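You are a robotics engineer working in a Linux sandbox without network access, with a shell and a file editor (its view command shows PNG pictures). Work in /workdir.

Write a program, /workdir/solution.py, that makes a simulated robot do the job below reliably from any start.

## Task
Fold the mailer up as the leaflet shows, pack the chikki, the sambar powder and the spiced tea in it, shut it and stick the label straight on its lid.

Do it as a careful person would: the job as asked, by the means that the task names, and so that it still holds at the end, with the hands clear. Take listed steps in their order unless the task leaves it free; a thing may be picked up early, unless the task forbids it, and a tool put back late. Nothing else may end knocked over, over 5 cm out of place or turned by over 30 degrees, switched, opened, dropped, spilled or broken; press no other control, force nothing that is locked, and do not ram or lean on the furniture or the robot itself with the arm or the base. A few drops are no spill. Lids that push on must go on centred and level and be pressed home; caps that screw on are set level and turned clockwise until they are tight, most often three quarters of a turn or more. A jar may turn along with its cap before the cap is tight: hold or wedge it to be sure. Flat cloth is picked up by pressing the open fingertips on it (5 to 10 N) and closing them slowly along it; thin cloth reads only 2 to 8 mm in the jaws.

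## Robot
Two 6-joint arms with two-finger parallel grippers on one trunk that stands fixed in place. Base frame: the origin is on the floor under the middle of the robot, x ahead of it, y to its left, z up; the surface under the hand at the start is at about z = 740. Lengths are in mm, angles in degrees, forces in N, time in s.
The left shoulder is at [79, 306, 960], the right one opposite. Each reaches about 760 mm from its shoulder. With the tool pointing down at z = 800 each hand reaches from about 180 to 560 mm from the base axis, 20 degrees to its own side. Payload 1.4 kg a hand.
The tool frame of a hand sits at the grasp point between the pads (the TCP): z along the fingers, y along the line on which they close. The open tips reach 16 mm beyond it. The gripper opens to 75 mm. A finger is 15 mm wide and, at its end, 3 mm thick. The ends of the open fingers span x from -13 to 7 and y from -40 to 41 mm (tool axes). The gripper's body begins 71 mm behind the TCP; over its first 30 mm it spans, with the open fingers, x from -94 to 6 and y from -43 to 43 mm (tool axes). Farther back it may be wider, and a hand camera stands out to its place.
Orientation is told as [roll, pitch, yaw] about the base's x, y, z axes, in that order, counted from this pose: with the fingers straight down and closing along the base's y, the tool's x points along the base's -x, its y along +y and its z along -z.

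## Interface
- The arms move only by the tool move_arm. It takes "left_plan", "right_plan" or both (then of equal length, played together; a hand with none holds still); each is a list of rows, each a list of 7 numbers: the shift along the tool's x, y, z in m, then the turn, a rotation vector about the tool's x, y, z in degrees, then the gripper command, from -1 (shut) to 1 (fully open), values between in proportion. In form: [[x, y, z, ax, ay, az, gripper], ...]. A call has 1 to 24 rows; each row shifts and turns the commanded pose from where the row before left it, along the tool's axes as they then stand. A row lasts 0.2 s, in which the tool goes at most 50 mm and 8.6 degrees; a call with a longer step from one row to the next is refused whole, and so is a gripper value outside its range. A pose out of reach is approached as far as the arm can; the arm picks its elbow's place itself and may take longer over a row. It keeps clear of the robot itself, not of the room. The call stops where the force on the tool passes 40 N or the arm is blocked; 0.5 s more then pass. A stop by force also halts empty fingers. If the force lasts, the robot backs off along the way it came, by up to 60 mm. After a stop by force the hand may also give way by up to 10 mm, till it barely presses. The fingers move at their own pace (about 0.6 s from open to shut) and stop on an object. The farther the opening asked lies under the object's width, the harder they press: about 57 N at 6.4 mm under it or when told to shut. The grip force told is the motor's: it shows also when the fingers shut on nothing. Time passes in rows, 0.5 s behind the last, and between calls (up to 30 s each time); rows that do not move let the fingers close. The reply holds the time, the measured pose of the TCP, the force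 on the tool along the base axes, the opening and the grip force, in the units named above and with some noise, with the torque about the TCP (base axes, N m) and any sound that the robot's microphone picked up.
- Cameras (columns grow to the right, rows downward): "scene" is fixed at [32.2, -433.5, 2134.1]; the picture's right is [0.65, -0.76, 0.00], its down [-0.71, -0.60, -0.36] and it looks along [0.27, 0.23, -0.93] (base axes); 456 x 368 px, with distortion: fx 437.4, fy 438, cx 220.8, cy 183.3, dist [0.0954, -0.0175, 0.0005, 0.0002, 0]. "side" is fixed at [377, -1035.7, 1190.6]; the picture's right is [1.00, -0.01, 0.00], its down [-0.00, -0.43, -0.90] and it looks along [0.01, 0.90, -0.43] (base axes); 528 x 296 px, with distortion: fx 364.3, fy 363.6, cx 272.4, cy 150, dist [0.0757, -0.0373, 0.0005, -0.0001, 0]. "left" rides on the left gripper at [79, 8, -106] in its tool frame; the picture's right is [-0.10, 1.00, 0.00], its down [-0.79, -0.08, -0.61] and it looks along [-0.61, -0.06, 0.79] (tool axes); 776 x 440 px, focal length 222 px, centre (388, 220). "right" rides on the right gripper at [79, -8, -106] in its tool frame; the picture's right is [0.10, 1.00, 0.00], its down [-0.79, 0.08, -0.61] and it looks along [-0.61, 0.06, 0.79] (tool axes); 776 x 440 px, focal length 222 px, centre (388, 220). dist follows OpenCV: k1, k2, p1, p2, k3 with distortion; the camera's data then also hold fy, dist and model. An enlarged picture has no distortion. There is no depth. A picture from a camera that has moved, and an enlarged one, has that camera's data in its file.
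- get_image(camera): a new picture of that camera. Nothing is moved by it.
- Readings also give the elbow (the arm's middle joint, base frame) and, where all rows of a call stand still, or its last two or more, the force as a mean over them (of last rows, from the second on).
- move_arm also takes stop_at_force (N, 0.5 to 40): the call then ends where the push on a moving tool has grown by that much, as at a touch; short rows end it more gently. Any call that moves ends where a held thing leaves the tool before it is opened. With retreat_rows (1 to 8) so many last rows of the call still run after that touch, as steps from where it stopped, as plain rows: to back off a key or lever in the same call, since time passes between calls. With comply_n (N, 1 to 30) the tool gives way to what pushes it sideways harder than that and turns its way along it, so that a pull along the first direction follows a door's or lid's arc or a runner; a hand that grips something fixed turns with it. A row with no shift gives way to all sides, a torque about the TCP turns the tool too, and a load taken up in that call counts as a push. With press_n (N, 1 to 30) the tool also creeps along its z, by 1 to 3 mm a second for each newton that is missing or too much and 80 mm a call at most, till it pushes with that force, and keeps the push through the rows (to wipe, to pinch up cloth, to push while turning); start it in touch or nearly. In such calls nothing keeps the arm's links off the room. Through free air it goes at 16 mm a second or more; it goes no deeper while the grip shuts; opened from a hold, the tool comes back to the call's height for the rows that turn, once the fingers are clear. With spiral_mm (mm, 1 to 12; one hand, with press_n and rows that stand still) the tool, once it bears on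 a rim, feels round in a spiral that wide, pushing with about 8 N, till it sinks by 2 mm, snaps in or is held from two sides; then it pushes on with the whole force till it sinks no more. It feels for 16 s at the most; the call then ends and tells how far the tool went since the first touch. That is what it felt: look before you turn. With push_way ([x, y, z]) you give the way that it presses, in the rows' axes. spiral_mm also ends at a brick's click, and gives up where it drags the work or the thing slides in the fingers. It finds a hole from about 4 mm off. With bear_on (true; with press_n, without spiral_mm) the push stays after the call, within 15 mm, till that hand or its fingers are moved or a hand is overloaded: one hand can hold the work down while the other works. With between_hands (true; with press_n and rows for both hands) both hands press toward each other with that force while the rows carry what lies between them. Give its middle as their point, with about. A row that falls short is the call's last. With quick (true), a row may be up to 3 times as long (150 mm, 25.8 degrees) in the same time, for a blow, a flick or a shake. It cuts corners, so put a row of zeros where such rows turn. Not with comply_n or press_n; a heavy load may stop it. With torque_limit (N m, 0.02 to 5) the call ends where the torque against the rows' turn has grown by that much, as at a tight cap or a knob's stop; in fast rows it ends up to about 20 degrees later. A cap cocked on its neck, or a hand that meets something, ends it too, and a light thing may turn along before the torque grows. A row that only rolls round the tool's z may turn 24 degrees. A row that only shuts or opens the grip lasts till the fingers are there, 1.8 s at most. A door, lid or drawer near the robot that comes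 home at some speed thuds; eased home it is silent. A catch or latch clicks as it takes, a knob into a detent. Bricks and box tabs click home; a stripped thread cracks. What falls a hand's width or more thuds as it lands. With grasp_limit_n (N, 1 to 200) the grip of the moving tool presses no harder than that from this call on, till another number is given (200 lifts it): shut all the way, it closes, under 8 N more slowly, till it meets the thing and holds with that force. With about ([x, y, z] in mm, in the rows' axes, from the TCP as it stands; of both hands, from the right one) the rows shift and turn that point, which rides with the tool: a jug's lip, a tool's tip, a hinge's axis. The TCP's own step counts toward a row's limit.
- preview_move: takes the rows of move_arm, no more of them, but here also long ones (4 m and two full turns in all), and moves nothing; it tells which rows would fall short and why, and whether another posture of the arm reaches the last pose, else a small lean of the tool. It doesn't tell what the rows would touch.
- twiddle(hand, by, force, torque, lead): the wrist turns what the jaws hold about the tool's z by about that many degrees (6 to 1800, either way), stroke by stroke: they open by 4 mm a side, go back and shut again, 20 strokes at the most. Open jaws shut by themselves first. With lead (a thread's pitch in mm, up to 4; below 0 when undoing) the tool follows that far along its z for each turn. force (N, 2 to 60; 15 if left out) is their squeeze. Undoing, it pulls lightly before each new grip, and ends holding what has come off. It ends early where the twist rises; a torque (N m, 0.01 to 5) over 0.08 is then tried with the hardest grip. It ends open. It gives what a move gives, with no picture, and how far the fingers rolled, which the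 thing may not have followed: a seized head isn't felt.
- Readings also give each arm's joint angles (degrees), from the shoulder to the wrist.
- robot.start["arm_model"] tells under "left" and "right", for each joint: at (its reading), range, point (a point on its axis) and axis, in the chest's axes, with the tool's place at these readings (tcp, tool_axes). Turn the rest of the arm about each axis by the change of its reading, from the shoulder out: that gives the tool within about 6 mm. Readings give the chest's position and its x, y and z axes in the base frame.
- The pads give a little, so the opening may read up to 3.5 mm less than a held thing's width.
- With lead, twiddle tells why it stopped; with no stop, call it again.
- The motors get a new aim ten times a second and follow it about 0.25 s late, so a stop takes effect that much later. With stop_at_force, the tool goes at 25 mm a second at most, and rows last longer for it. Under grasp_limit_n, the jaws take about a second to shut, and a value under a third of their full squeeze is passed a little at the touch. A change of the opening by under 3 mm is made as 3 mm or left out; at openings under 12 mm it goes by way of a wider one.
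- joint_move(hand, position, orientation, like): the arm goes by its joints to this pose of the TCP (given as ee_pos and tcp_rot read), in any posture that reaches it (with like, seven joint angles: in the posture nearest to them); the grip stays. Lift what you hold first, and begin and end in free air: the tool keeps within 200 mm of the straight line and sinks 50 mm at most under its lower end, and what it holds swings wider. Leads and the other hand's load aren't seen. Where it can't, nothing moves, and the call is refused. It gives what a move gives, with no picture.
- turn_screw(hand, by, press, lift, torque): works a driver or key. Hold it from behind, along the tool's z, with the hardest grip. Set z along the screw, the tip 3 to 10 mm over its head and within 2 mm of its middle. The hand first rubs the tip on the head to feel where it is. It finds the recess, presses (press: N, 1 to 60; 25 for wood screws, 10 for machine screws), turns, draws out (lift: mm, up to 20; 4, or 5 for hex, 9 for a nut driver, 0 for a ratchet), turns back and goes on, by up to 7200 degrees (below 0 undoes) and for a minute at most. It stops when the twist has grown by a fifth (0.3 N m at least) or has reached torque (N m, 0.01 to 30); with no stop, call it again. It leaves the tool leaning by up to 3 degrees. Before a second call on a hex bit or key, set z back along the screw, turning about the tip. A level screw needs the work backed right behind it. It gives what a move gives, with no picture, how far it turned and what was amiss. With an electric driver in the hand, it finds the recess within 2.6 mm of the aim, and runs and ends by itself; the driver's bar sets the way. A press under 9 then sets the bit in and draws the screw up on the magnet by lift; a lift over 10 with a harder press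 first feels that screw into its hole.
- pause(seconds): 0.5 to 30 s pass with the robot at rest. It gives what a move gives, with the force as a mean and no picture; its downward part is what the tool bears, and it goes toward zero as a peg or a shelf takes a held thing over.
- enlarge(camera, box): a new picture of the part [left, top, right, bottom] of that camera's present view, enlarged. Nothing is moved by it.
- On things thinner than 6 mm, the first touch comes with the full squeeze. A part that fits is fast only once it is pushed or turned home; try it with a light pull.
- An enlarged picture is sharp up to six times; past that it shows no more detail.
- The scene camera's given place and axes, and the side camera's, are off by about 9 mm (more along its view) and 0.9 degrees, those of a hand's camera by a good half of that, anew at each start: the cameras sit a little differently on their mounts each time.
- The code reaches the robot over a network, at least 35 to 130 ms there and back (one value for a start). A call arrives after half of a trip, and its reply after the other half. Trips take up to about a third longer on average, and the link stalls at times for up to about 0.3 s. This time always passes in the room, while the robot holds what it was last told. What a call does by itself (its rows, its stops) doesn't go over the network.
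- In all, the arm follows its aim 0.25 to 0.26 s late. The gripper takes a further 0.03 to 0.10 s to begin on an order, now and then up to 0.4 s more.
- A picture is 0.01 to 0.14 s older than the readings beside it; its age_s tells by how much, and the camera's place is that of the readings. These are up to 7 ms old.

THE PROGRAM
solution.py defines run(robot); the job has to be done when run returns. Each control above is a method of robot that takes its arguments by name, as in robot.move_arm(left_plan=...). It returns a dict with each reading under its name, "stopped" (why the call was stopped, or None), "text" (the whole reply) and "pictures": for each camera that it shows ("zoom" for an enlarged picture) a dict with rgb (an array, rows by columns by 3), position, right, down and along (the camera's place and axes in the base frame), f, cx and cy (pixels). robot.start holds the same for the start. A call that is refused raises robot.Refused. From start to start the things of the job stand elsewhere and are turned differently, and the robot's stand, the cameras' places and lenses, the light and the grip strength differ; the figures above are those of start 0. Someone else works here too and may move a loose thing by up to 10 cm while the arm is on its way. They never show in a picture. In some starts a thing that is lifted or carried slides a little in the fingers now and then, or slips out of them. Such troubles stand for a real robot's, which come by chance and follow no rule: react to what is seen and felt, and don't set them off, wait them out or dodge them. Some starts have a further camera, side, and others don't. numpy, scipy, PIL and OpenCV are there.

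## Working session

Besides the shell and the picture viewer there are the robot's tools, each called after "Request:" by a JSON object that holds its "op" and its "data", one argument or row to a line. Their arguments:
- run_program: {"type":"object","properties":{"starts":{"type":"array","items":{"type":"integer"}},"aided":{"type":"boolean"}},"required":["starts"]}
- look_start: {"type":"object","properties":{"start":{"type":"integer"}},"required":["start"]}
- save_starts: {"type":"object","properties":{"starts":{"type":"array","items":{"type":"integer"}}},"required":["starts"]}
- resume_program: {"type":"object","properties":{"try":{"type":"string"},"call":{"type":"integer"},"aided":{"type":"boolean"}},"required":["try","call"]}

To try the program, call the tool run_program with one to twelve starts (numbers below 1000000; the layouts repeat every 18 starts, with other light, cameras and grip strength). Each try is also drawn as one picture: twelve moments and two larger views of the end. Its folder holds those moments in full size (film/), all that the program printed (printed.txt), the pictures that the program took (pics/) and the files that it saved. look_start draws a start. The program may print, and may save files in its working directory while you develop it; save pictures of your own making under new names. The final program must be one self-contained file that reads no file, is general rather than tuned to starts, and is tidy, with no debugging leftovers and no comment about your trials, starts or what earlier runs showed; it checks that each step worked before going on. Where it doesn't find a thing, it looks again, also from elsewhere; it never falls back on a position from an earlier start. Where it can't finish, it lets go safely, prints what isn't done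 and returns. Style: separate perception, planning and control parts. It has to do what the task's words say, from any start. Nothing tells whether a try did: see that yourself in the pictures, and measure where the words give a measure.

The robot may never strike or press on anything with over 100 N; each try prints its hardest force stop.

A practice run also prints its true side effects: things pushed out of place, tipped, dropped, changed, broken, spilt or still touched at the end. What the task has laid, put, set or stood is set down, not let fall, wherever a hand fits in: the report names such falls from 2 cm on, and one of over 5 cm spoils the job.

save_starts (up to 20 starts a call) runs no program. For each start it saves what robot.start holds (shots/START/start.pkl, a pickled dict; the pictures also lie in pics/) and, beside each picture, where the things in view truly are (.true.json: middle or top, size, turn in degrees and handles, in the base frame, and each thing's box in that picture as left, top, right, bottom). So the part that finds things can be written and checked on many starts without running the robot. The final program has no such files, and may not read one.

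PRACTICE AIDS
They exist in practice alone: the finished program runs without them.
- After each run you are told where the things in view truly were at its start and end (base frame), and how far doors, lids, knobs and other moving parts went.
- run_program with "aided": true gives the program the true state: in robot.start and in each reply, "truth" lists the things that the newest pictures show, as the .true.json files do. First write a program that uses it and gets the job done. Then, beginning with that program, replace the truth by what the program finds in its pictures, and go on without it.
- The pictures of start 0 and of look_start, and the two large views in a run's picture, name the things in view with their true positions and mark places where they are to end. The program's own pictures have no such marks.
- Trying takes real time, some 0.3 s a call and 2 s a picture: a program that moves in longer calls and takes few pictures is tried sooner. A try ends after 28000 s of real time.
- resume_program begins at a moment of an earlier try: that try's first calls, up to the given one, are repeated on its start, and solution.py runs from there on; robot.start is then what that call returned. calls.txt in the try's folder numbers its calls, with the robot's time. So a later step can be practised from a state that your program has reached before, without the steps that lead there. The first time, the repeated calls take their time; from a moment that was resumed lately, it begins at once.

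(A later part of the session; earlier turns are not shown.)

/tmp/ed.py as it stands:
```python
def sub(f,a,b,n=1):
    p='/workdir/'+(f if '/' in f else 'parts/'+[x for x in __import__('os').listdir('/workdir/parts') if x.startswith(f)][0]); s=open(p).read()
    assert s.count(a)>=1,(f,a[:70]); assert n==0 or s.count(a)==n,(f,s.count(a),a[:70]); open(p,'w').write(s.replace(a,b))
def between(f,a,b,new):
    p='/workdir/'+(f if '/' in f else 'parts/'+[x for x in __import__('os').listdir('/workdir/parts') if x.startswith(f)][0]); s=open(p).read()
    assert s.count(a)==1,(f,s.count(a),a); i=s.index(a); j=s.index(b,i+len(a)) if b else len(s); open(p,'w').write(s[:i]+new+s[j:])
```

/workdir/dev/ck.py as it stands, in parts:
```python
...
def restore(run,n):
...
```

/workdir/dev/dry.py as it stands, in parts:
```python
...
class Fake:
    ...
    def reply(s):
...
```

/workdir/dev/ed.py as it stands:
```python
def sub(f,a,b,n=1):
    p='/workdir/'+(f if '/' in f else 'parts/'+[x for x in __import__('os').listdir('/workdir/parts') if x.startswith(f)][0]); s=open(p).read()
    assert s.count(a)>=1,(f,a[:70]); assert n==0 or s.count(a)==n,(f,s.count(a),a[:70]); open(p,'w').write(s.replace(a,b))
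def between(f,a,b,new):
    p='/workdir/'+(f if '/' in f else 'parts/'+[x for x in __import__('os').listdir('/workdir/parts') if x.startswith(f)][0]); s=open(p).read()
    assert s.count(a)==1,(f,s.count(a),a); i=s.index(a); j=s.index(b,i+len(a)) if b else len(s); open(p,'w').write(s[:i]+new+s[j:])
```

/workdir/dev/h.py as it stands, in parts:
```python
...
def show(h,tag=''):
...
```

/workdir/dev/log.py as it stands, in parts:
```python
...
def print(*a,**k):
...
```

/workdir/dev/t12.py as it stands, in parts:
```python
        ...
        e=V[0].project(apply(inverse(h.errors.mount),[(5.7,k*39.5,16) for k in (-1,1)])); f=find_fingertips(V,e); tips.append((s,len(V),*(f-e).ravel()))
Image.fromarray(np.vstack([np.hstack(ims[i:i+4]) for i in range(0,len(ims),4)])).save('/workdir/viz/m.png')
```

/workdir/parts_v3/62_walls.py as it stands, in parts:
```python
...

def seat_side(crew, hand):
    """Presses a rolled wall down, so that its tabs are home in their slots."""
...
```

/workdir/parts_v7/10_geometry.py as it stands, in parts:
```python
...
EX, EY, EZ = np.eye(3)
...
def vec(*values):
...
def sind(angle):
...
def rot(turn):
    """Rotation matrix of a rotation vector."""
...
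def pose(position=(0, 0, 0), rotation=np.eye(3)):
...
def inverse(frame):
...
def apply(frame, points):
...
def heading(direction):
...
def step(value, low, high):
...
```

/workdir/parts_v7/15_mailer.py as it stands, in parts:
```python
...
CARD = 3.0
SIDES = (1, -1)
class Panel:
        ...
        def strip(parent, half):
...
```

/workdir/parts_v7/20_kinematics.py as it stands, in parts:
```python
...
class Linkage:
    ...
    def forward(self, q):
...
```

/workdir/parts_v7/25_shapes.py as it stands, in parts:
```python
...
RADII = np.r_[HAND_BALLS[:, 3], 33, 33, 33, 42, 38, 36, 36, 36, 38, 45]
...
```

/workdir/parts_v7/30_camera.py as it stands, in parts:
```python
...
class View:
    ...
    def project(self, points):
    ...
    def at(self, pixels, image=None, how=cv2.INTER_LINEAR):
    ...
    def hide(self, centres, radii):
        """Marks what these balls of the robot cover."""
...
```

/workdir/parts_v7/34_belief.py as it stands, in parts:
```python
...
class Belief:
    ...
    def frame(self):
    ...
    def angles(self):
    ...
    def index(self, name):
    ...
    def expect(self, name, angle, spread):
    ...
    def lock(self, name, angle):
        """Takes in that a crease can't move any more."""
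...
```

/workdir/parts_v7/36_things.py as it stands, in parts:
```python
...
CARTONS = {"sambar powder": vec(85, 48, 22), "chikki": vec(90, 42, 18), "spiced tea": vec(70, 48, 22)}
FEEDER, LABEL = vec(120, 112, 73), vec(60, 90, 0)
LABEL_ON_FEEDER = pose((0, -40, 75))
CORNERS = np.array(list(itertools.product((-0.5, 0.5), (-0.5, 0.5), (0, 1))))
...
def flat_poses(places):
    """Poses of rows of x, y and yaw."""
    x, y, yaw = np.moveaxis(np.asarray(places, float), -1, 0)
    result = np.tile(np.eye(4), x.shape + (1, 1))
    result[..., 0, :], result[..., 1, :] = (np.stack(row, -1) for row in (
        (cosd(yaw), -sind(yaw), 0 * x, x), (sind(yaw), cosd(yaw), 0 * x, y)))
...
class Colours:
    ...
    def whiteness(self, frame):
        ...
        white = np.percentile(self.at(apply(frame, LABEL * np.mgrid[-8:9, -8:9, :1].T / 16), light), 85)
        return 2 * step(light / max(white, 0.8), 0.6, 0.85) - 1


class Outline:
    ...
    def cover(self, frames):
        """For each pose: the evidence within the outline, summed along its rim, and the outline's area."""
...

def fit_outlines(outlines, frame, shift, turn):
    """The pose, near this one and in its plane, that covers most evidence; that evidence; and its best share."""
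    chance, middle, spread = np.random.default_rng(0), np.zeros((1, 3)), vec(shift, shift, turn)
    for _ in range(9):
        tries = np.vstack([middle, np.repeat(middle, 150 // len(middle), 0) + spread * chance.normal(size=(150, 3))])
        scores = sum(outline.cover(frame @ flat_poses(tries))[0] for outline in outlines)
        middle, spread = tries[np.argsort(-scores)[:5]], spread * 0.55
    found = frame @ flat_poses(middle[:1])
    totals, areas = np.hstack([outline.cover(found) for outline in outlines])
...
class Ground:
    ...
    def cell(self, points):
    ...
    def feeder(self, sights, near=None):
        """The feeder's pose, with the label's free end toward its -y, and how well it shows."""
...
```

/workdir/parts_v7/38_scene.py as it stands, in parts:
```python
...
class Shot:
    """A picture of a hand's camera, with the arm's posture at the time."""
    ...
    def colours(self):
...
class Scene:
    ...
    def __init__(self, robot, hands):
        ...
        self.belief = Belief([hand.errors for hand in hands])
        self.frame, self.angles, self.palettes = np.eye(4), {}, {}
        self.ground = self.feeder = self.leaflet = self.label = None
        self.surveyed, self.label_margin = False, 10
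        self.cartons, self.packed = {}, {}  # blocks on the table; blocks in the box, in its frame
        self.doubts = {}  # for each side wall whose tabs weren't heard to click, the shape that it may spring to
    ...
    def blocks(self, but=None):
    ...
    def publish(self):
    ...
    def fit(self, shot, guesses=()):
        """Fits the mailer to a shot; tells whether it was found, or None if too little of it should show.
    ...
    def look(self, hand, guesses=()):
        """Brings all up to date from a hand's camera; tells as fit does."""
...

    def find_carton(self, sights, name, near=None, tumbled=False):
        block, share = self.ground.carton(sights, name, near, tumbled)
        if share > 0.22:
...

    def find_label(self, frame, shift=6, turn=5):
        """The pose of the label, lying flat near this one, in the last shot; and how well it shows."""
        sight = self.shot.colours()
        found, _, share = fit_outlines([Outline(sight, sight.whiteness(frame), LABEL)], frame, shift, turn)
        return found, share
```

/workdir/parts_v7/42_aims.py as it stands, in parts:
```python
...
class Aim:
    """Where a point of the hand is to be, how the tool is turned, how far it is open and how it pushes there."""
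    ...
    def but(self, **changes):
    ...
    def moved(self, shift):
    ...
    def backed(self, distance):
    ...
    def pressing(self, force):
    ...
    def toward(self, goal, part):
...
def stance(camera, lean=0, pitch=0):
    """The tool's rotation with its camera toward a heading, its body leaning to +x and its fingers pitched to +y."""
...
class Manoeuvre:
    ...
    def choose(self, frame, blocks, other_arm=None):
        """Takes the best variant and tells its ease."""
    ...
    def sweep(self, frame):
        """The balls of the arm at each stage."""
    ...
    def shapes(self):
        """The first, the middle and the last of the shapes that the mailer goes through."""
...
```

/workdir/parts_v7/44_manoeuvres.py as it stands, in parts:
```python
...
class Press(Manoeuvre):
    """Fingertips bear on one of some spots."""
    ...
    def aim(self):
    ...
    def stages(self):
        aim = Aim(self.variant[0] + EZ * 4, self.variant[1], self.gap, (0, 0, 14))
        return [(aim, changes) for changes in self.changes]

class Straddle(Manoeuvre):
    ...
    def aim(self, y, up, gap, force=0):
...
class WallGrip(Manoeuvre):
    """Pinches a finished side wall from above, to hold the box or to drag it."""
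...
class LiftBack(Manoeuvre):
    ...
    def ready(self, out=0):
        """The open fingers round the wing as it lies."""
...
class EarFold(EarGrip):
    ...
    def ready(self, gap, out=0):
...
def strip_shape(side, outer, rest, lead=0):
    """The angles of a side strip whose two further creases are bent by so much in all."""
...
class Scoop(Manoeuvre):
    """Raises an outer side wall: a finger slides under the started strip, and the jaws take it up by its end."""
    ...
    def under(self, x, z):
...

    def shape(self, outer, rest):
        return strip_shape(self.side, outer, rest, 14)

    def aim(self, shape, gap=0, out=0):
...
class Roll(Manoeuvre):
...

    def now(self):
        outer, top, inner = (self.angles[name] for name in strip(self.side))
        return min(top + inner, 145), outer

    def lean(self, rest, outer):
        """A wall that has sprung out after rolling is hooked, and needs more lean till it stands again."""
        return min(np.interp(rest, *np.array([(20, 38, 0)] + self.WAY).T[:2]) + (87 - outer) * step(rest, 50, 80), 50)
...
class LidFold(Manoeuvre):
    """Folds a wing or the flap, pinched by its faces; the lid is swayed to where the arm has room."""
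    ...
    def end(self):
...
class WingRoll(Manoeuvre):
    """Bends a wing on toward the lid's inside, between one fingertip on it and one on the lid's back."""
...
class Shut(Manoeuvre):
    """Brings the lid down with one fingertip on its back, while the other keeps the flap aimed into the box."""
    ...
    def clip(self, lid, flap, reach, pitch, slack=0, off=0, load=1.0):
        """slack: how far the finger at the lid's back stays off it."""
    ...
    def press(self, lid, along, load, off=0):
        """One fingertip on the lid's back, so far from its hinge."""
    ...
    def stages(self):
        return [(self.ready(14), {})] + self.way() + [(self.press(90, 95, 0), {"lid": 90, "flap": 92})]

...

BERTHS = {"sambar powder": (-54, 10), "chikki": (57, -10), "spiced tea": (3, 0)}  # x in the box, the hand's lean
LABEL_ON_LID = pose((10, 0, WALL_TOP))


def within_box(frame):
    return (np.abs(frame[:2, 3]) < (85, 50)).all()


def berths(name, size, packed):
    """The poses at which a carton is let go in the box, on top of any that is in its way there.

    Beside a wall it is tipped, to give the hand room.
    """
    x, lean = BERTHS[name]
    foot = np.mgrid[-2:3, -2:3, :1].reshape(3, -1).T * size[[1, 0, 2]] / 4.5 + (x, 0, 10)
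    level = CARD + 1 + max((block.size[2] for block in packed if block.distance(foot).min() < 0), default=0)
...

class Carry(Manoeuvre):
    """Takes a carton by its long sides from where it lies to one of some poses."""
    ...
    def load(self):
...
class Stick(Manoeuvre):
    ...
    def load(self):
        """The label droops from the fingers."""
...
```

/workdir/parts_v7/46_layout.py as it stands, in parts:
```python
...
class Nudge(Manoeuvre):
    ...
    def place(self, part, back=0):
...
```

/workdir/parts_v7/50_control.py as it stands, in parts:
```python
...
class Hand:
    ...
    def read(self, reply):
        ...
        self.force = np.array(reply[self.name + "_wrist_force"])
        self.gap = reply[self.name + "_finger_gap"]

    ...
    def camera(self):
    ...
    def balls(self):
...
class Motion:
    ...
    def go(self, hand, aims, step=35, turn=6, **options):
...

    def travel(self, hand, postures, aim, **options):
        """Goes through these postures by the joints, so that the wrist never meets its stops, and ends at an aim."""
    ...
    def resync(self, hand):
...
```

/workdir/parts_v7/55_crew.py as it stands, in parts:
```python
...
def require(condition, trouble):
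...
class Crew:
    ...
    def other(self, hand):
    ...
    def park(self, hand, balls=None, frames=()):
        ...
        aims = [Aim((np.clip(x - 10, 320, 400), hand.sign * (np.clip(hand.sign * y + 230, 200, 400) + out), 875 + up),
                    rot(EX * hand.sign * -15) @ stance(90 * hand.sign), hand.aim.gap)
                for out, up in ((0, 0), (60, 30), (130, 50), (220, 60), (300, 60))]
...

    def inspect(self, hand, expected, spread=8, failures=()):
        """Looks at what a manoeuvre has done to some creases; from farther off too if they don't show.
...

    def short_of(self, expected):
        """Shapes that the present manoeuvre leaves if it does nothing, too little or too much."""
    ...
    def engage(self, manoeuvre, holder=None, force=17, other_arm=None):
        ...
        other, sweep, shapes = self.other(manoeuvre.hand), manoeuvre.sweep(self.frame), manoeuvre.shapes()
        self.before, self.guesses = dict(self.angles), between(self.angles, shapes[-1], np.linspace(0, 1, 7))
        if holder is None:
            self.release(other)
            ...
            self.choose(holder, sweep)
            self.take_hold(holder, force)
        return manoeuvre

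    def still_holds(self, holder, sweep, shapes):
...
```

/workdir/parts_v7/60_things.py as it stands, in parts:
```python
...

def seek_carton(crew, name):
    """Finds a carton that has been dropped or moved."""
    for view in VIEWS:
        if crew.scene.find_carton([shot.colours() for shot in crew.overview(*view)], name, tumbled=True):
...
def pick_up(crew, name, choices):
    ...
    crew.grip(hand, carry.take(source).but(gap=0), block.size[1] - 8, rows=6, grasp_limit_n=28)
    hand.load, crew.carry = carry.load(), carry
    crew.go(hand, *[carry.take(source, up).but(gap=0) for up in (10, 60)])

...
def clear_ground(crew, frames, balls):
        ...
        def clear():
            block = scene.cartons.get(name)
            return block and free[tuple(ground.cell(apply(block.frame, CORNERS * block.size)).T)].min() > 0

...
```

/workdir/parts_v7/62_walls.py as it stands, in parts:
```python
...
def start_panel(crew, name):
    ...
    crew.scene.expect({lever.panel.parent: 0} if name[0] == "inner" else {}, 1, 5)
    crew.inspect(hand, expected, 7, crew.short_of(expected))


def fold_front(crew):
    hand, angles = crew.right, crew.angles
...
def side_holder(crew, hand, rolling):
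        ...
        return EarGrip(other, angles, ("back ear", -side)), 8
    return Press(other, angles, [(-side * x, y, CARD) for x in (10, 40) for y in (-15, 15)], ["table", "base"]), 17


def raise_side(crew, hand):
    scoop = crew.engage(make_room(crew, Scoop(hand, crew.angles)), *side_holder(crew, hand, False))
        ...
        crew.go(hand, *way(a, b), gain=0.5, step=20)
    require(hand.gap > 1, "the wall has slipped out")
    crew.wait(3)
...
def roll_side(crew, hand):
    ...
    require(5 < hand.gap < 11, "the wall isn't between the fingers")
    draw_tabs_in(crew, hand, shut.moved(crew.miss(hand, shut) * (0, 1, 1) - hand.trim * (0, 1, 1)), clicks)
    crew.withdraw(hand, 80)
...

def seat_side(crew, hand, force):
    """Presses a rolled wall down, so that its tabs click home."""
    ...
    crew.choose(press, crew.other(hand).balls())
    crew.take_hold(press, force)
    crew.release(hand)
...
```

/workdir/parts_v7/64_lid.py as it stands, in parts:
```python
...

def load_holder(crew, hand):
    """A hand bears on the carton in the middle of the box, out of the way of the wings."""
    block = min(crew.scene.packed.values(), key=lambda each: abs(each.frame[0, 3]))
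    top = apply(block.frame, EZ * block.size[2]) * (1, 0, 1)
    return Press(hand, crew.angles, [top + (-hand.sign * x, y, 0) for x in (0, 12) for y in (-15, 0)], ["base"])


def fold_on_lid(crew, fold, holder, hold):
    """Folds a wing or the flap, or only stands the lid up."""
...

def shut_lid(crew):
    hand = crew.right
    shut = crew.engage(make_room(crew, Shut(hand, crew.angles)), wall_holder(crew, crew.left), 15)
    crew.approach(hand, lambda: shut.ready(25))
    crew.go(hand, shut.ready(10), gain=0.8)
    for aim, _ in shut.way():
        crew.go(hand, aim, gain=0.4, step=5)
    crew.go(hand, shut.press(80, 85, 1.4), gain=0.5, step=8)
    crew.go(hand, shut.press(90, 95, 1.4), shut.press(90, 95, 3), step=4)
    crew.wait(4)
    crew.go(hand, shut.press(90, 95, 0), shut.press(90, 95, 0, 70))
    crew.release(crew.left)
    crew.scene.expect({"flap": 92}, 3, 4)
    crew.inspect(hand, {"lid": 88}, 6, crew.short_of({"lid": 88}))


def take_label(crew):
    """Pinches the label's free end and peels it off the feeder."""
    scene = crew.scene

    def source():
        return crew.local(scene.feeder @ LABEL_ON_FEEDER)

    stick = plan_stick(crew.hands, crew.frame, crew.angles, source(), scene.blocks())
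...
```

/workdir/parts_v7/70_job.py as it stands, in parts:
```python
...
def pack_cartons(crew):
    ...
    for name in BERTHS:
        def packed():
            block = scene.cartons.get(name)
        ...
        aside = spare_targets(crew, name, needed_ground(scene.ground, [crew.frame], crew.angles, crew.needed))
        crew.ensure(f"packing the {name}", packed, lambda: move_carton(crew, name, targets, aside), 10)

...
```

```bash
cd /workdir; cat > /tmp/e.py <<'E'
exec(open('dev/ed.py').read())
sub('44','''        aim = Aim(self.variant[0] + EZ * 4, self.variant[1], self.gap, (0, 0, 14))
        return [(aim, changes) for changes in self.changes]''','''        aim = Aim(self.variant[0] + EZ * 4, self.variant[1], self.gap, (0, 0, 14))
        return [(aim.backed(32), {})] + [(aim, changes) for changes in self.changes]''')
E
python3 /tmp/e.py; cat > /tmp/a.py <<'E'
exec(open('dev/ck.py').read())
import re,time
for s in (33,34,27):
    L=open(f'runs/092_start{s}/log.txt').read()
    ns=[int(x) for x in re.findall(r'== #(\d+) \S+ \S+ fold_on_lid LidFold',L)]
    for n,hn in ((ns[0],'right'),(ns[1],'left')):
        c=restore(f'092_start{s}',n); hand=getattr(c,hn); h=c.other(hand)
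        for M in (LidFold(hand,c.angles,('wing',-hand.sign)),WingRoll(hand,{**c.angles,('wing',-hand.sign):60})):
            M.choose(c.frame,c.scene.blocks()); o=[]
            for x0,z in ((22,47),(-22,47),(3,25)):
                p=Press(h,c.angles,[(x0+x,y,z) for x in ((-14,0,14) if z>30 else (0,-12*h.sign)) for y in (-18,0)],['base']); p.changes=M.shapes()
                e=p.choose(c.frame,c.scene.blocks(),M.sweep(c.frame)); o.append('%d/%d: %.2f %s t%d'%(x0,z,e,p.variant[0][:2],np.degrees(np.arccos(-p.variant[1][2,2]))))
            print(s,h.name,type(M).__name__,*o,sep='  ')
E
python3 /tmp/a.py | cut -c1-220
```

```text
33  left  LidFold  22/47: 0.42 [  8. -18.] t48  -22/47: 1.21 [-36.   0.] t48  3/25: 0.58 [-9.  0.] t48
33  left  WingRoll  22/47: 1.30 [  8. -18.] t36  -22/47: 1.27 [-36. -18.] t11  3/25: 0.89 [ -9. -18.] t24
33  right  LidFold  22/47: 0.65 [36.  0.] t36  -22/47: 0.52 [ -8. -18.] t48  3/25: 0.21 [ 15. -18.] t36
33  right  WingRoll  22/47: 1.28 [ 36. -18.] t11  -22/47: 1.30 [ -8. -18.] t36  3/25: 0.89 [ 15. -18.] t24
34  left  LidFold  22/47: 0.19 [  8. -18.] t48  -22/47: 1.20 [-36.   0.] t48  3/25: 0.50 [-9.  0.] t48
34  left  WingRoll  22/47: 1.30 [  8. -18.] t36  -22/47: 1.30 [-36. -18.] t24  3/25: 0.91 [ -9. -18.] t24
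34  right  LidFold  22/47: 0.88 [ 36. -18.] t36  -22/47: 0.68 [ -8. -18.] t48  3/25: 0.55 [ 15. -18.] t36
34  right  WingRoll  22/47: 1.30 [ 36. -18.] t11  -22/47: 1.30 [-22. -18.] t24  3/25: 0.92 [ 15. -18.] t24
27  left  LidFold  22/47: 0.48 [  8. -18.] t48  -22/47: 1.20 [-36.   0.] t48  3/25: 0.47 [ -9. -18.] t36
27  left  WingRoll  22/47: 1.26 [  8. -18.] t24  -22/47: 1.30 [-36. -18.] t24  3/25: 0.99 [ -9. -18.] t24
27  right  LidFold  22/47: 0.66 [ 22. -18.] t48  -22/47: 0.52 [ -8. -18.] t48  3/25: 0.26 [  3. -18.] t48
27  right  WingRoll  22/47: 1.30 [ 36. -18.] t11  -22/47: 1.30 [-22.   0.] t36  3/25: 0.94 [ 15. -18.] t24
```

```bash
cd /workdir; cat > /tmp/e.py <<'E'
exec(open('dev/ed.py').read())
# berths
between('44','BERTHS = {','LABEL_ON_LID','''# x and height at which each carton lies in the box, well clear of the wings that slide down beside the walls
BERTHS = {"chikki": (38, 0), "sambar powder": (-19, 0), "spiced tea": (-19, 22)}
''')
between('44','def within_box(frame):','class Carry','''def within_box(frame):
    return (np.abs(frame[:2, 3]) < (85, 50)).all()


def berths(name):
    """The poses at which a carton may be let go in the box."""
    x, level = BERTHS[name]
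    return [pose((x, 4, CARD + 1 + level), rot(EZ * yaw)) for yaw in (90, -90)]


''')
between('64','def load_holder','def fold_on_lid','''def load_holder(crew, hand):
    """A hand bears on the topmost carton in the box, out of the way of the wings."""
    middle, level = BERTHS["spiced tea"]
    top = CARD + level + CARTONS["spiced tea"][2]
    return Press(hand, crew.angles, [(middle + x, y, top) for x in (-13, 0, 13) for y in (-15, 0)], ["base"])


''')
between('70','        def packed():','        aside =','')
sub('70','''packed, lambda: move_carton(crew, name, targets, aside), 10)''','''lambda: name in scene.packed,
                    lambda: move_carton(crew, name, lambda hand: berths(name), aside), 10)''')
sub('38','''self.cartons, self.packed = {}, {}  # blocks on the table; blocks in the box, in its frame''','''self.cartons, self.packed = {}, set()  # the blocks of those on the table; the names of those in the box''')
sub('38','''    def find_carton(self, sights, name, near=None, tumbled=False):
''','''    def shows_in_box(self, sight, name):
        """Whether a carton's colour is seen through the opening of the folded box."""
        opening = apply(self.frame, np.mgrid[-80:81:4, -48:49:4, 58:59].reshape(3, -1).T)
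        folded = min(self.angles["outer", side] for side in SIDES) > 80
        return folded and sight.at(opening, sight.like[name]).mean() > 0.015

    def find_carton(self, sights, name, near=None, tumbled=False):
        if any(self.shows_in_box(sight, name) for sight in sights):
            self.packed.add(name)
            self.cartons.pop(name, None)
            return True
''')
sub('60','''            seek_carton(crew, name)
        elif remoteness''','''            seek_carton(crew, name)
            require(name in scene.cartons, "it lies in the box already")
        elif remoteness''')
sub('60','''    hand.load, crew.carry = carry.load(), carry
''','''    require(hand.gap < block.size[1] + 6, "the fingers aren't on its sides")
    hand.load, crew.carry = carry.load(), carry
''')
sub('60','''            return block and free[tuple(ground.cell(apply(block.frame, CORNERS * block.size)).T)].min() > 0''','''            cells = block and ground.cell(apply(block.frame, CORNERS * block.size))
            return name in scene.packed or (block is not None and free[tuple(cells.T)].min() > 0)''')
# crew
sub('55','''stance(90 * hand.sign), hand.aim.gap)''','''stance(90 * hand.sign), 75 if hand.load is None else 0)''')
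sub('55','''        self.before, self.guesses = dict(self.angles), between(self.angles, shapes[-1], np.linspace(0, 1, 7))
''','''        self.before, self.guesses = dict(self.angles), []
''')
sub('55','''            self.take_hold(holder, force)
        return manoeuvre''','''            self.take_hold(holder, force)
        self.guesses = between(self.angles, shapes[-1], np.linspace(0, 1, 7))
        return manoeuvre''')
between('55','    def inspect(self','    def short_of','''    def inspect(self, hand, expected, spread=8, failures=(), if_gone=None):
        """Looks at what a manoeuvre has done to some creases; from farther off too if they don't show.

        failures: other angles that it may have left; if_gone: what to do first if the mailer isn't in its place.
        """
        self.scene.expect(expected, spread)
        self.motion.resync(hand)
        found = self.scene.look(hand, failures)
        if found is False and if_gone:
            if_gone()
        if not found or min(map(self.scene.belief.spread, expected)) > 0.6 * spread:
            self.park(hand)
            self.look(hand, failures)

''')
sub('50','''        self.gap = reply[self.name + "_finger_gap"]''','''        self.gap, self.squeeze = reply[self.name + "_finger_gap"], reply[self.name + "_grip_force"]''')
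# walls
sub('62','''    crew.inspect(hand, expected, 7, crew.short_of(expected))


def fold_front''','''    unhook = (lambda: free_finger(crew, hand, aim(0, span, free, up=3))) if name == "back" else None
    crew.inspect(hand, expected, 7, crew.short_of(expected), unhook)


def base_holder(crew, hand):
    return Press(hand, crew.angles, [(-hand.sign * x, y, CARD) for x in (10, 40) for y in (-15, 15)], ["table", "base"])


def free_finger(crew, hand, down):
    """A fingertip wedged in a slit has lifted the blank: it is put down again, and held while that hand leaves."""
    up, holder = crew.here(hand), base_holder(crew, crew.other(hand))
    crew.insist(hand, down, step=15)
    crew.choose(holder, hand.balls())
    crew.take_hold(holder, 12)
    crew.insist(hand, up, step=10)
    crew.release(holder.hand)
    crew.scene.expect({}, 0, 8)


def fold_front''')
sub('62','''    return Press(other, angles, [(-side * x, y, CARD) for x in (10, 40) for y in (-15, 15)], ["table", "base"]), 17''','''    return base_holder(crew, other), 17''')
between('62','def raise_side','    require(hand.gap > 1, "the wall has slipped out")','''def scoop_up(crew, scoop):
    """Gets a finger under a side strip that lies almost flat, and lifts its end."""
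    hand = scoop.hand
    crew.approach(hand, lambda: scoop.under(255, 40))
    low = np.clip(30 * sind(crew.angles["inner", scoop.side]) - 1.5, 2.5, 6)  # half way between table and card
    crew.go(hand, scoop.under(245, 12), gain=0.8)
    crew.go(hand, scoop.under(240, low), gain=0.6)
    deepest, held = scoop.under(218, low), scoop.aim(scoop.shape(*scoop.WAY[0]))
    crew.go(hand, deepest.but(push=-EX * scoop.side), step=6)
    crew.go(hand, *[deepest.toward(held, part) for part in (0.25, 0.5, 0.75)])
    crew.grip(hand, held, rows=3)


def pinch_up(crew, scoop):
    """Takes a side strip whose end stands off the table already."""
    hand = scoop.hand
    crew.approach(hand, lambda: scoop.aim(scoop.now(), 34, 50))
    crew.go(hand, scoop.aim(scoop.now(), 34, 32), gain=0.8)
    crew.go(hand, scoop.aim(scoop.now(), 34), gain=0.5)
    crew.grip(hand, scoop.aim(scoop.now()), rows=3)


def raise_side(crew, hand):
    scoop = crew.engage(make_room(crew, Scoop(hand, crew.angles)), *side_holder(crew, hand, False))

    def way(a, b):
        return [scoop.aim(scoop.shape(*each)) for each in np.linspace(a, b, 5)[1:]]

    (pinch_up if scoop.aim(scoop.now()).place[2] > 28 else scoop_up)(crew, scoop)
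    for a, b in zip(scoop.WAY, scoop.WAY[1:]):
        crew.go(hand, *way(a, b), gain=0.5, step=20)
''')
sub('44','''    def shape(self, outer, rest):
        return strip_shape(self.side, outer, rest, 14)
''','''    def now(self):
        return {name: self.angles[name] for name in strip(self.side)}

    def shape(self, outer, rest):
        return strip_shape(self.side, outer, rest, 14)
''')
between('62','    draw_tabs_in(crew, hand, shut.moved','def seat_side','''    draw_tabs_in(crew, hand, shut.moved(crew.miss(hand, shut) * (0, 1, 1) - hand.trim * (0, 1, 1)), 7, clicks)
    for squeeze in (None, 9, 12):
        if squeeze:
            crew.attempt("tucking a side wall in", lambda: tuck_side(crew, hand, squeeze, clicks))
        if rolled(crew.angles, roll.side) or crew.motion.clicks > clicks:
            crew.attempt("pressing a side wall home", lambda: seat_side(crew, hand))
        if crew.motion.clicks >= clicks + 2 or not rolled(crew.angles, roll.side):
            break
    if crew.motion.clicks > clicks:
        del crew.doubts[roll.side]
        crew.scene.lock(seated(roll.side))


def draw_tabs_in(crew, hand, shut, squeeze, clicks):
    """The fingers hold the rolled wall lightly and slide down on it, which takes its inner side along."""
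    crew.insist(hand, *[shut.pressing(2)] * 6, grasp_limit_n=squeeze)
    if hand.squeeze > squeeze + 9:  # too hard a grip holds the tabs beside their slots
        crew.insist(hand, *[shut.but(gap=hand.gap + 4)] * 2)
        crew.insist(hand, *[shut.pressing(2)] * 7, grasp_limit_n=squeeze + 1)
    height = crew.miss(hand, shut)[2]
    for force in (8, 13, 17, 21, 25):
        if crew.motion.clicks < clicks + 2 and crew.miss(hand, shut)[2] > height - 6:
            crew.insist(hand, *[shut.pressing(force)] * 2)
    crew.wait(2)
    crew.withdraw(hand, 80)
    crew.inspect(hand, seated(-hand.sign), 4)


def tuck_side(crew, hand, squeeze, clicks):
    """Takes a rolled wall whose tabs stand beside their slots between the fingers again."""
    grip = WallGrip(hand, crew.angles)
    crew.choose(grip, crew.other(hand).balls())
    crew.approach(hand, lambda: grip.aim(32, 50))
    crew.go(hand, grip.aim(32, 32), gain=0.8)
    crew.go(hand, grip.aim(24, -14), gain=0.5, step=20)
    draw_tabs_in(crew, hand, grip.aim(0, -14), squeeze, clicks)


''')
sub('62','def seat_side(crew, hand, force):','def seat_side(crew, hand):')
sub('62','    crew.take_hold(press, force)','    crew.take_hold(press, 22)')
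# lid
between('64','def shut_lid','def take_label','''def shut_lid(crew):
    hand = crew.right
    shut = crew.engage(make_room(crew, Shut(hand, crew.angles)), wall_holder(crew, crew.left), 15)
    if crew.angles["lid"] < 62:
        crew.approach(hand, lambda: shut.ready(25))
        crew.go(hand, shut.ready(10), gain=0.8)
        for aim, _ in shut.way():
            crew.go(hand, aim, gain=0.4, step=5)
    else:  # only the flap within the front wall keeps the lid so low
        crew.approach(hand, lambda: shut.press(70, 85, 0, 35))
        crew.go(hand, shut.press(70, 85, 0, 10), gain=0.8)
    crew.go(hand, shut.press(80, 85, 1.4), gain=0.5, step=8)
    crew.go(hand, shut.press(90, 95, 1.4), shut.press(90, 95, 3), step=4)
    crew.wait(4)
    home = crew.miss(hand, shut.press(90, 95, 0))[2] < 4
    crew.go(hand, shut.press(90, 95, 0), shut.press(90, 95, 0, 70))
    crew.release(crew.left)
    crew.scene.expect({"flap": 90 if home else 102}, 3, 4 if home else 12)
    expected = {"lid": 90 if home else 73}
    crew.inspect(hand, expected, 2.5 if home else 5, crew.short_of(expected))


''')
sub('44','''        return [(self.ready(14), {})] + self.way() + [(self.press(90, 95, 0), {"lid": 90, "flap": 92})]''','''        closing = [(self.ready(14), {})] + self.way() if self.angles["lid"] < 62 else []
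        return closing + [(self.press(lid, 90, 0), {"lid": lid, "flap": 92}) for lid in (75, 90)]''')
# label
sub('36','''    """Poses of rows of x, y and yaw."""
    x, y, yaw = np.moveaxis(np.asarray(places, float), -1, 0)
    result = np.tile(np.eye(4), x.shape + (1, 1))
''','''    """Poses of rows of x, y, yaw and maybe z."""
    x, y, yaw, *z = np.moveaxis(np.asarray(places, float), -1, 0)
    result = np.tile(np.eye(4), x.shape + (1, 1))
    result[..., 2, 3] = sum(z)
''')
sub('36','''def fit_outlines(outlines, frame, shift, turn):
    """The pose, near this one and in its plane, that covers most evidence; that evidence; and its best share."""
    chance, middle, spread = np.random.default_rng(0), np.zeros((1, 3)), vec(shift, shift, turn)
    for _ in range(9):
        tries = np.vstack([middle, np.repeat(middle, 150 // len(middle), 0) + spread * chance.normal(size=(150, 3))])
        scores = sum(outline.cover(frame @ flat_poses(tries))[0] for outline in outlines)
        middle, spread = tries[np.argsort(-scores)[:5]], spread * 0.55
''','''def fit_outlines(outlines, frame, shift, turn, rise=0):
    """The pose, near this one and as level, that covers most evidence; that evidence; and its best share."""
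    chance, middle, spread = np.random.default_rng(0), np.zeros((1, 4)), vec(shift, shift, turn, rise)
    for _ in range(24 if rise else 9):
        tries = np.vstack([middle, np.repeat(middle, 150 // len(middle), 0) + spread * chance.normal(size=(150, 4))])
        scores = sum(outline.cover(frame @ flat_poses(tries))[0] for outline in outlines)
        middle, spread = tries[np.argsort(-scores)[:5]], spread * (0.85 if rise else 0.55)
''')
sub('36','''        return 2 * step(light / max(white, 0.8), 0.6, 0.85) - 1
''','''        like = cv2.morphologyEx(np.float32(step(light / max(white, 0.8), 0.5, 0.8)), cv2.MORPH_CLOSE, np.ones((3, 3)))
        return 2 * np.maximum(like, binary_erosion(binary_fill_holes(like > 0.3), iterations=2)) - 1
''')
sub('38','''    def find_label(self, frame, shift=6, turn=5):''','''    def find_label(self, frame, shift=6, turn=5, rise=0):''')
sub('38','''LABEL)], frame, shift, turn)''','''LABEL)], frame, shift, turn, rise)''')
E
python3 /tmp/e.py; sed -n 1,16p parts/10_geometry.py; ls runs/092_start24/pics | sed -n '100,103p'; cat runs/092_start24/pics/$(ls runs/092_start24/pics | sed -n '101p') | head -c 400
```

```text
import itertools

import cv2
import numpy as np
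from scipy.optimize import nnls

# ============================================================================
# Geometry: poses are 4 x 4 matrices, lengths mm, angles degrees
# ============================================================================

EX, EY, EZ = np.eye(3)
FINGERS_DOWN = np.diag([-1.0, 1.0, -1.0])


def vec(*values):
    return np.array(values, float)
246_right.png
252_right.json
252_right.png
259_right.json
{"position": [352.7, -19.7, 945.4], "right": [-0.9552, -0.2954, -0.0201], "down": [-0.168, 0.4845, 0.8585], "along": [-0.2439, 0.8234, -0.5124], "f": 221.6, "cx": 388.0, "cy": 220.0, "age_s": 0.023}
```

```bash
cd /workdir; sed -i 's/^from scipy.optimize import nnls/from scipy.ndimage import binary_erosion, binary_fill_holes\nfrom scipy.optimize import nnls/' parts/10_geometry.py
cat > dev/shots.py <<'E'
exec(open('dev/ck.py').read())
import re
def replay(run,n):
    """The crew and the shot of look n, with the belief as it was just after."""
    D=pickle.load(open(f'runs/{run}/data.pkl','rb')); i=max(k for k,d in enumerate(D) if d['n']==n); d=D[i]; nx=D[min(i+1,len(D)-1)]
    ck=max(k for k in (int(re.findall(r'ck_(\d+)',f)[0]) for f in glob.glob(f'runs/{run}/ck_[0-9]*.pkl')) if k<=n)
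    c=restore(run,ck); b=c.scene.belief; h=getattr(c,d['cam']); k=c.hands.index(h)
    b.values[:]=d['values']; b.covariance=np.float64(d['cov'])
    for e,p,q,g in zip(c.hands,d['postures'],d['q'],d['gaps']): e.errors.posture,e.q,e.gap=p,q,g
    cam=h.linkage.forward(d['q'][k])@h.errors.mount
    f=min(glob.glob(f'runs/{run}/pics/*_{h.name}.json'),key=lambda f:np.linalg.norm(json.load(open(f))['position']-cam[:3,3]))
    pic=json.load(open(f)); pic['rgb']=cv2.imread(f[:-4]+'png')[...,::-1]
    shot=Shot(pic,h); v=shot.view; iv=inverse(shot.camera())
    for e in c.hands: v.hide(apply(iv,e.balls()),RADII)
    v.table,v.card=d['palettes'][h.name]; c.scene.publish(); c.scene.shot=shot; c.truth=d['truth']; c.guesses=d['guesses']; c.ang=d['ang']
    return c,shot
def xyz(F): return '(%.0f %.0f %.0f y%.0f)'%(*F[:3,3],heading(F[:,0]))
E
cat > /tmp/a.py <<'E'
exec(open('dev/shots.py').read())
tiles=[]
for s in (21,24,29,30,32,33,34,35):
    L=open(f'runs/092_start{s}/log.txt').read(); run=f'092_start{s}'
    n=int(re.findall(r'#(\d+) look.*\n +label ',L)[0]); c,shot=replay(run,n); c.scene.fit(shot)
    im=cv2.resize(np.uint8(np.clip(shot.view.rgb,0,255)),None,fx=3,fy=3,interpolation=cv2.INTER_CUBIC); o=[]
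    for rise,col in ((0,(255,0,0)),(3,(0,255,0))):
        F,sh=c.scene.find_label(c.scene.feeder@LABEL_ON_FEEDER,6,5,rise); o.append(xyz(F)+'%.2f'%sh)
        p=shot.view.project(apply(inverse(shot.camera())@F,CORNERS[[0,2,6,4]]*LABEL))
        cv2.polylines(im,[np.int32(p*3+1)],True,col,1)
    m=np.int32(p.mean(0)*3); tiles.append(np.pad(im,((200,200),(200,200),(0,0)))[m[1]+20:m[1]+380,m[0]+20:m[0]+380])
    print(s,*o,c.truth['label']['centre'],c.truth['label']['yaw'])
    # in-box evidence
    for n,name in re.findall(r'#(\d+) look.*\n +find \w+ (\w+ ?[a-z]*)',L[L.index('roll_side L'):])[:4]:
        c,shot=replay(run,int(n)); c.scene.fit(shot); sg=shot.colours(); op=apply(c.frame,np.mgrid[-80:81:4,-48:49:4,58:59].reshape(3,-1).T)
        print('     ',n,name[:6],*['%.3f'%sg.at(op,sg.like[k]).mean() for k in CARTONS],end=' |')
    print()
cv2.imwrite('viz/m.png',np.vstack([np.hstack(tiles[:4]),np.hstack(tiles[4:])])[...,::-1])
E
python3 /tmp/a.py | sed 's/  */ /g'
```

```text
21 (560 -357 814 y-83)0.98 (556 -360 818 y-83)0.95 [561.0, -347.0, 815.0] -82.0
 360 sambar 0.071 0.000 0.000 | 375 chikki 0.052 0.075 0.000 | 389 spiced 0.074 0.099 0.057 |
24 (421 -297 814 y-81)0.99 (418 -299 818 y-81)0.97 [417.0, -302.0, 815.0] -82.0
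 400 sambar 0.045 0.000 0.000 | 419 chikki 0.070 0.067 0.000 | 433 spiced 0.066 0.071 0.041 |
29 (512 -191 816 y-99)0.99 (508 -193 820 y-99)0.96 [531.0, -184.0, 815.0] -98.0
 388 sambar 0.000 0.000 0.000 | 402 sambar 0.072 0.000 0.000 | 417 chikki 0.064 0.086 0.000 | 431 spiced 0.066 0.095 0.041 |
30 (549 -210 814 y-100)0.98 (544 -211 818 y-100)0.94 [530.0, -211.0, 818.0] -99.0
 429 sambar 0.089 0.000 0.000 | 444 chikki 0.104 0.085 0.000 | 458 spiced 0.099 0.088 0.067 |
32 (411 -242 816 y-109)0.98 (410 -242 817 y-109)0.97 [422.0, -241.0, 815.0] -110.0
 536 sambar 0.091 0.000 0.000 | 548 chikki 0.000 0.000 0.000 | 563 chikki 0.054 0.076 0.000 | 578 spiced 0.061 0.073 0.035 |
33 (697 -177 812 y-106)0.98 (692 -178 817 y-107)0.96 [679.0, -191.0, 815.0] -108.0
 341 sambar 0.090 0.000 0.000 | 344 chikki 0.000 0.000 0.000 | 346 chikki 0.000 0.000 0.000 | 358 chikki 0.067 0.079 0.000 |
34 (487 -239 815 y-92)0.99 (484 -240 817 y-94)0.98 [495.0, -246.0, 815.0] -94.0
 391 sambar 0.078 0.000 0.000 | 408 chikki 0.098 0.103 0.000 | 422 spiced 0.056 0.074 0.045 |
35 (528 -129 815 y141)0.22 (614 -119 822 y138)1.35 [502.0, -132.0, 815.0] -121.0
 398 sambar 0.049 0.000 0.000 | 414 chikki 0.155 0.000 0.000 | 429 chikki 0.075 0.069 0.000 | 445 spiced 0.059 0.067 0.047 |
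```

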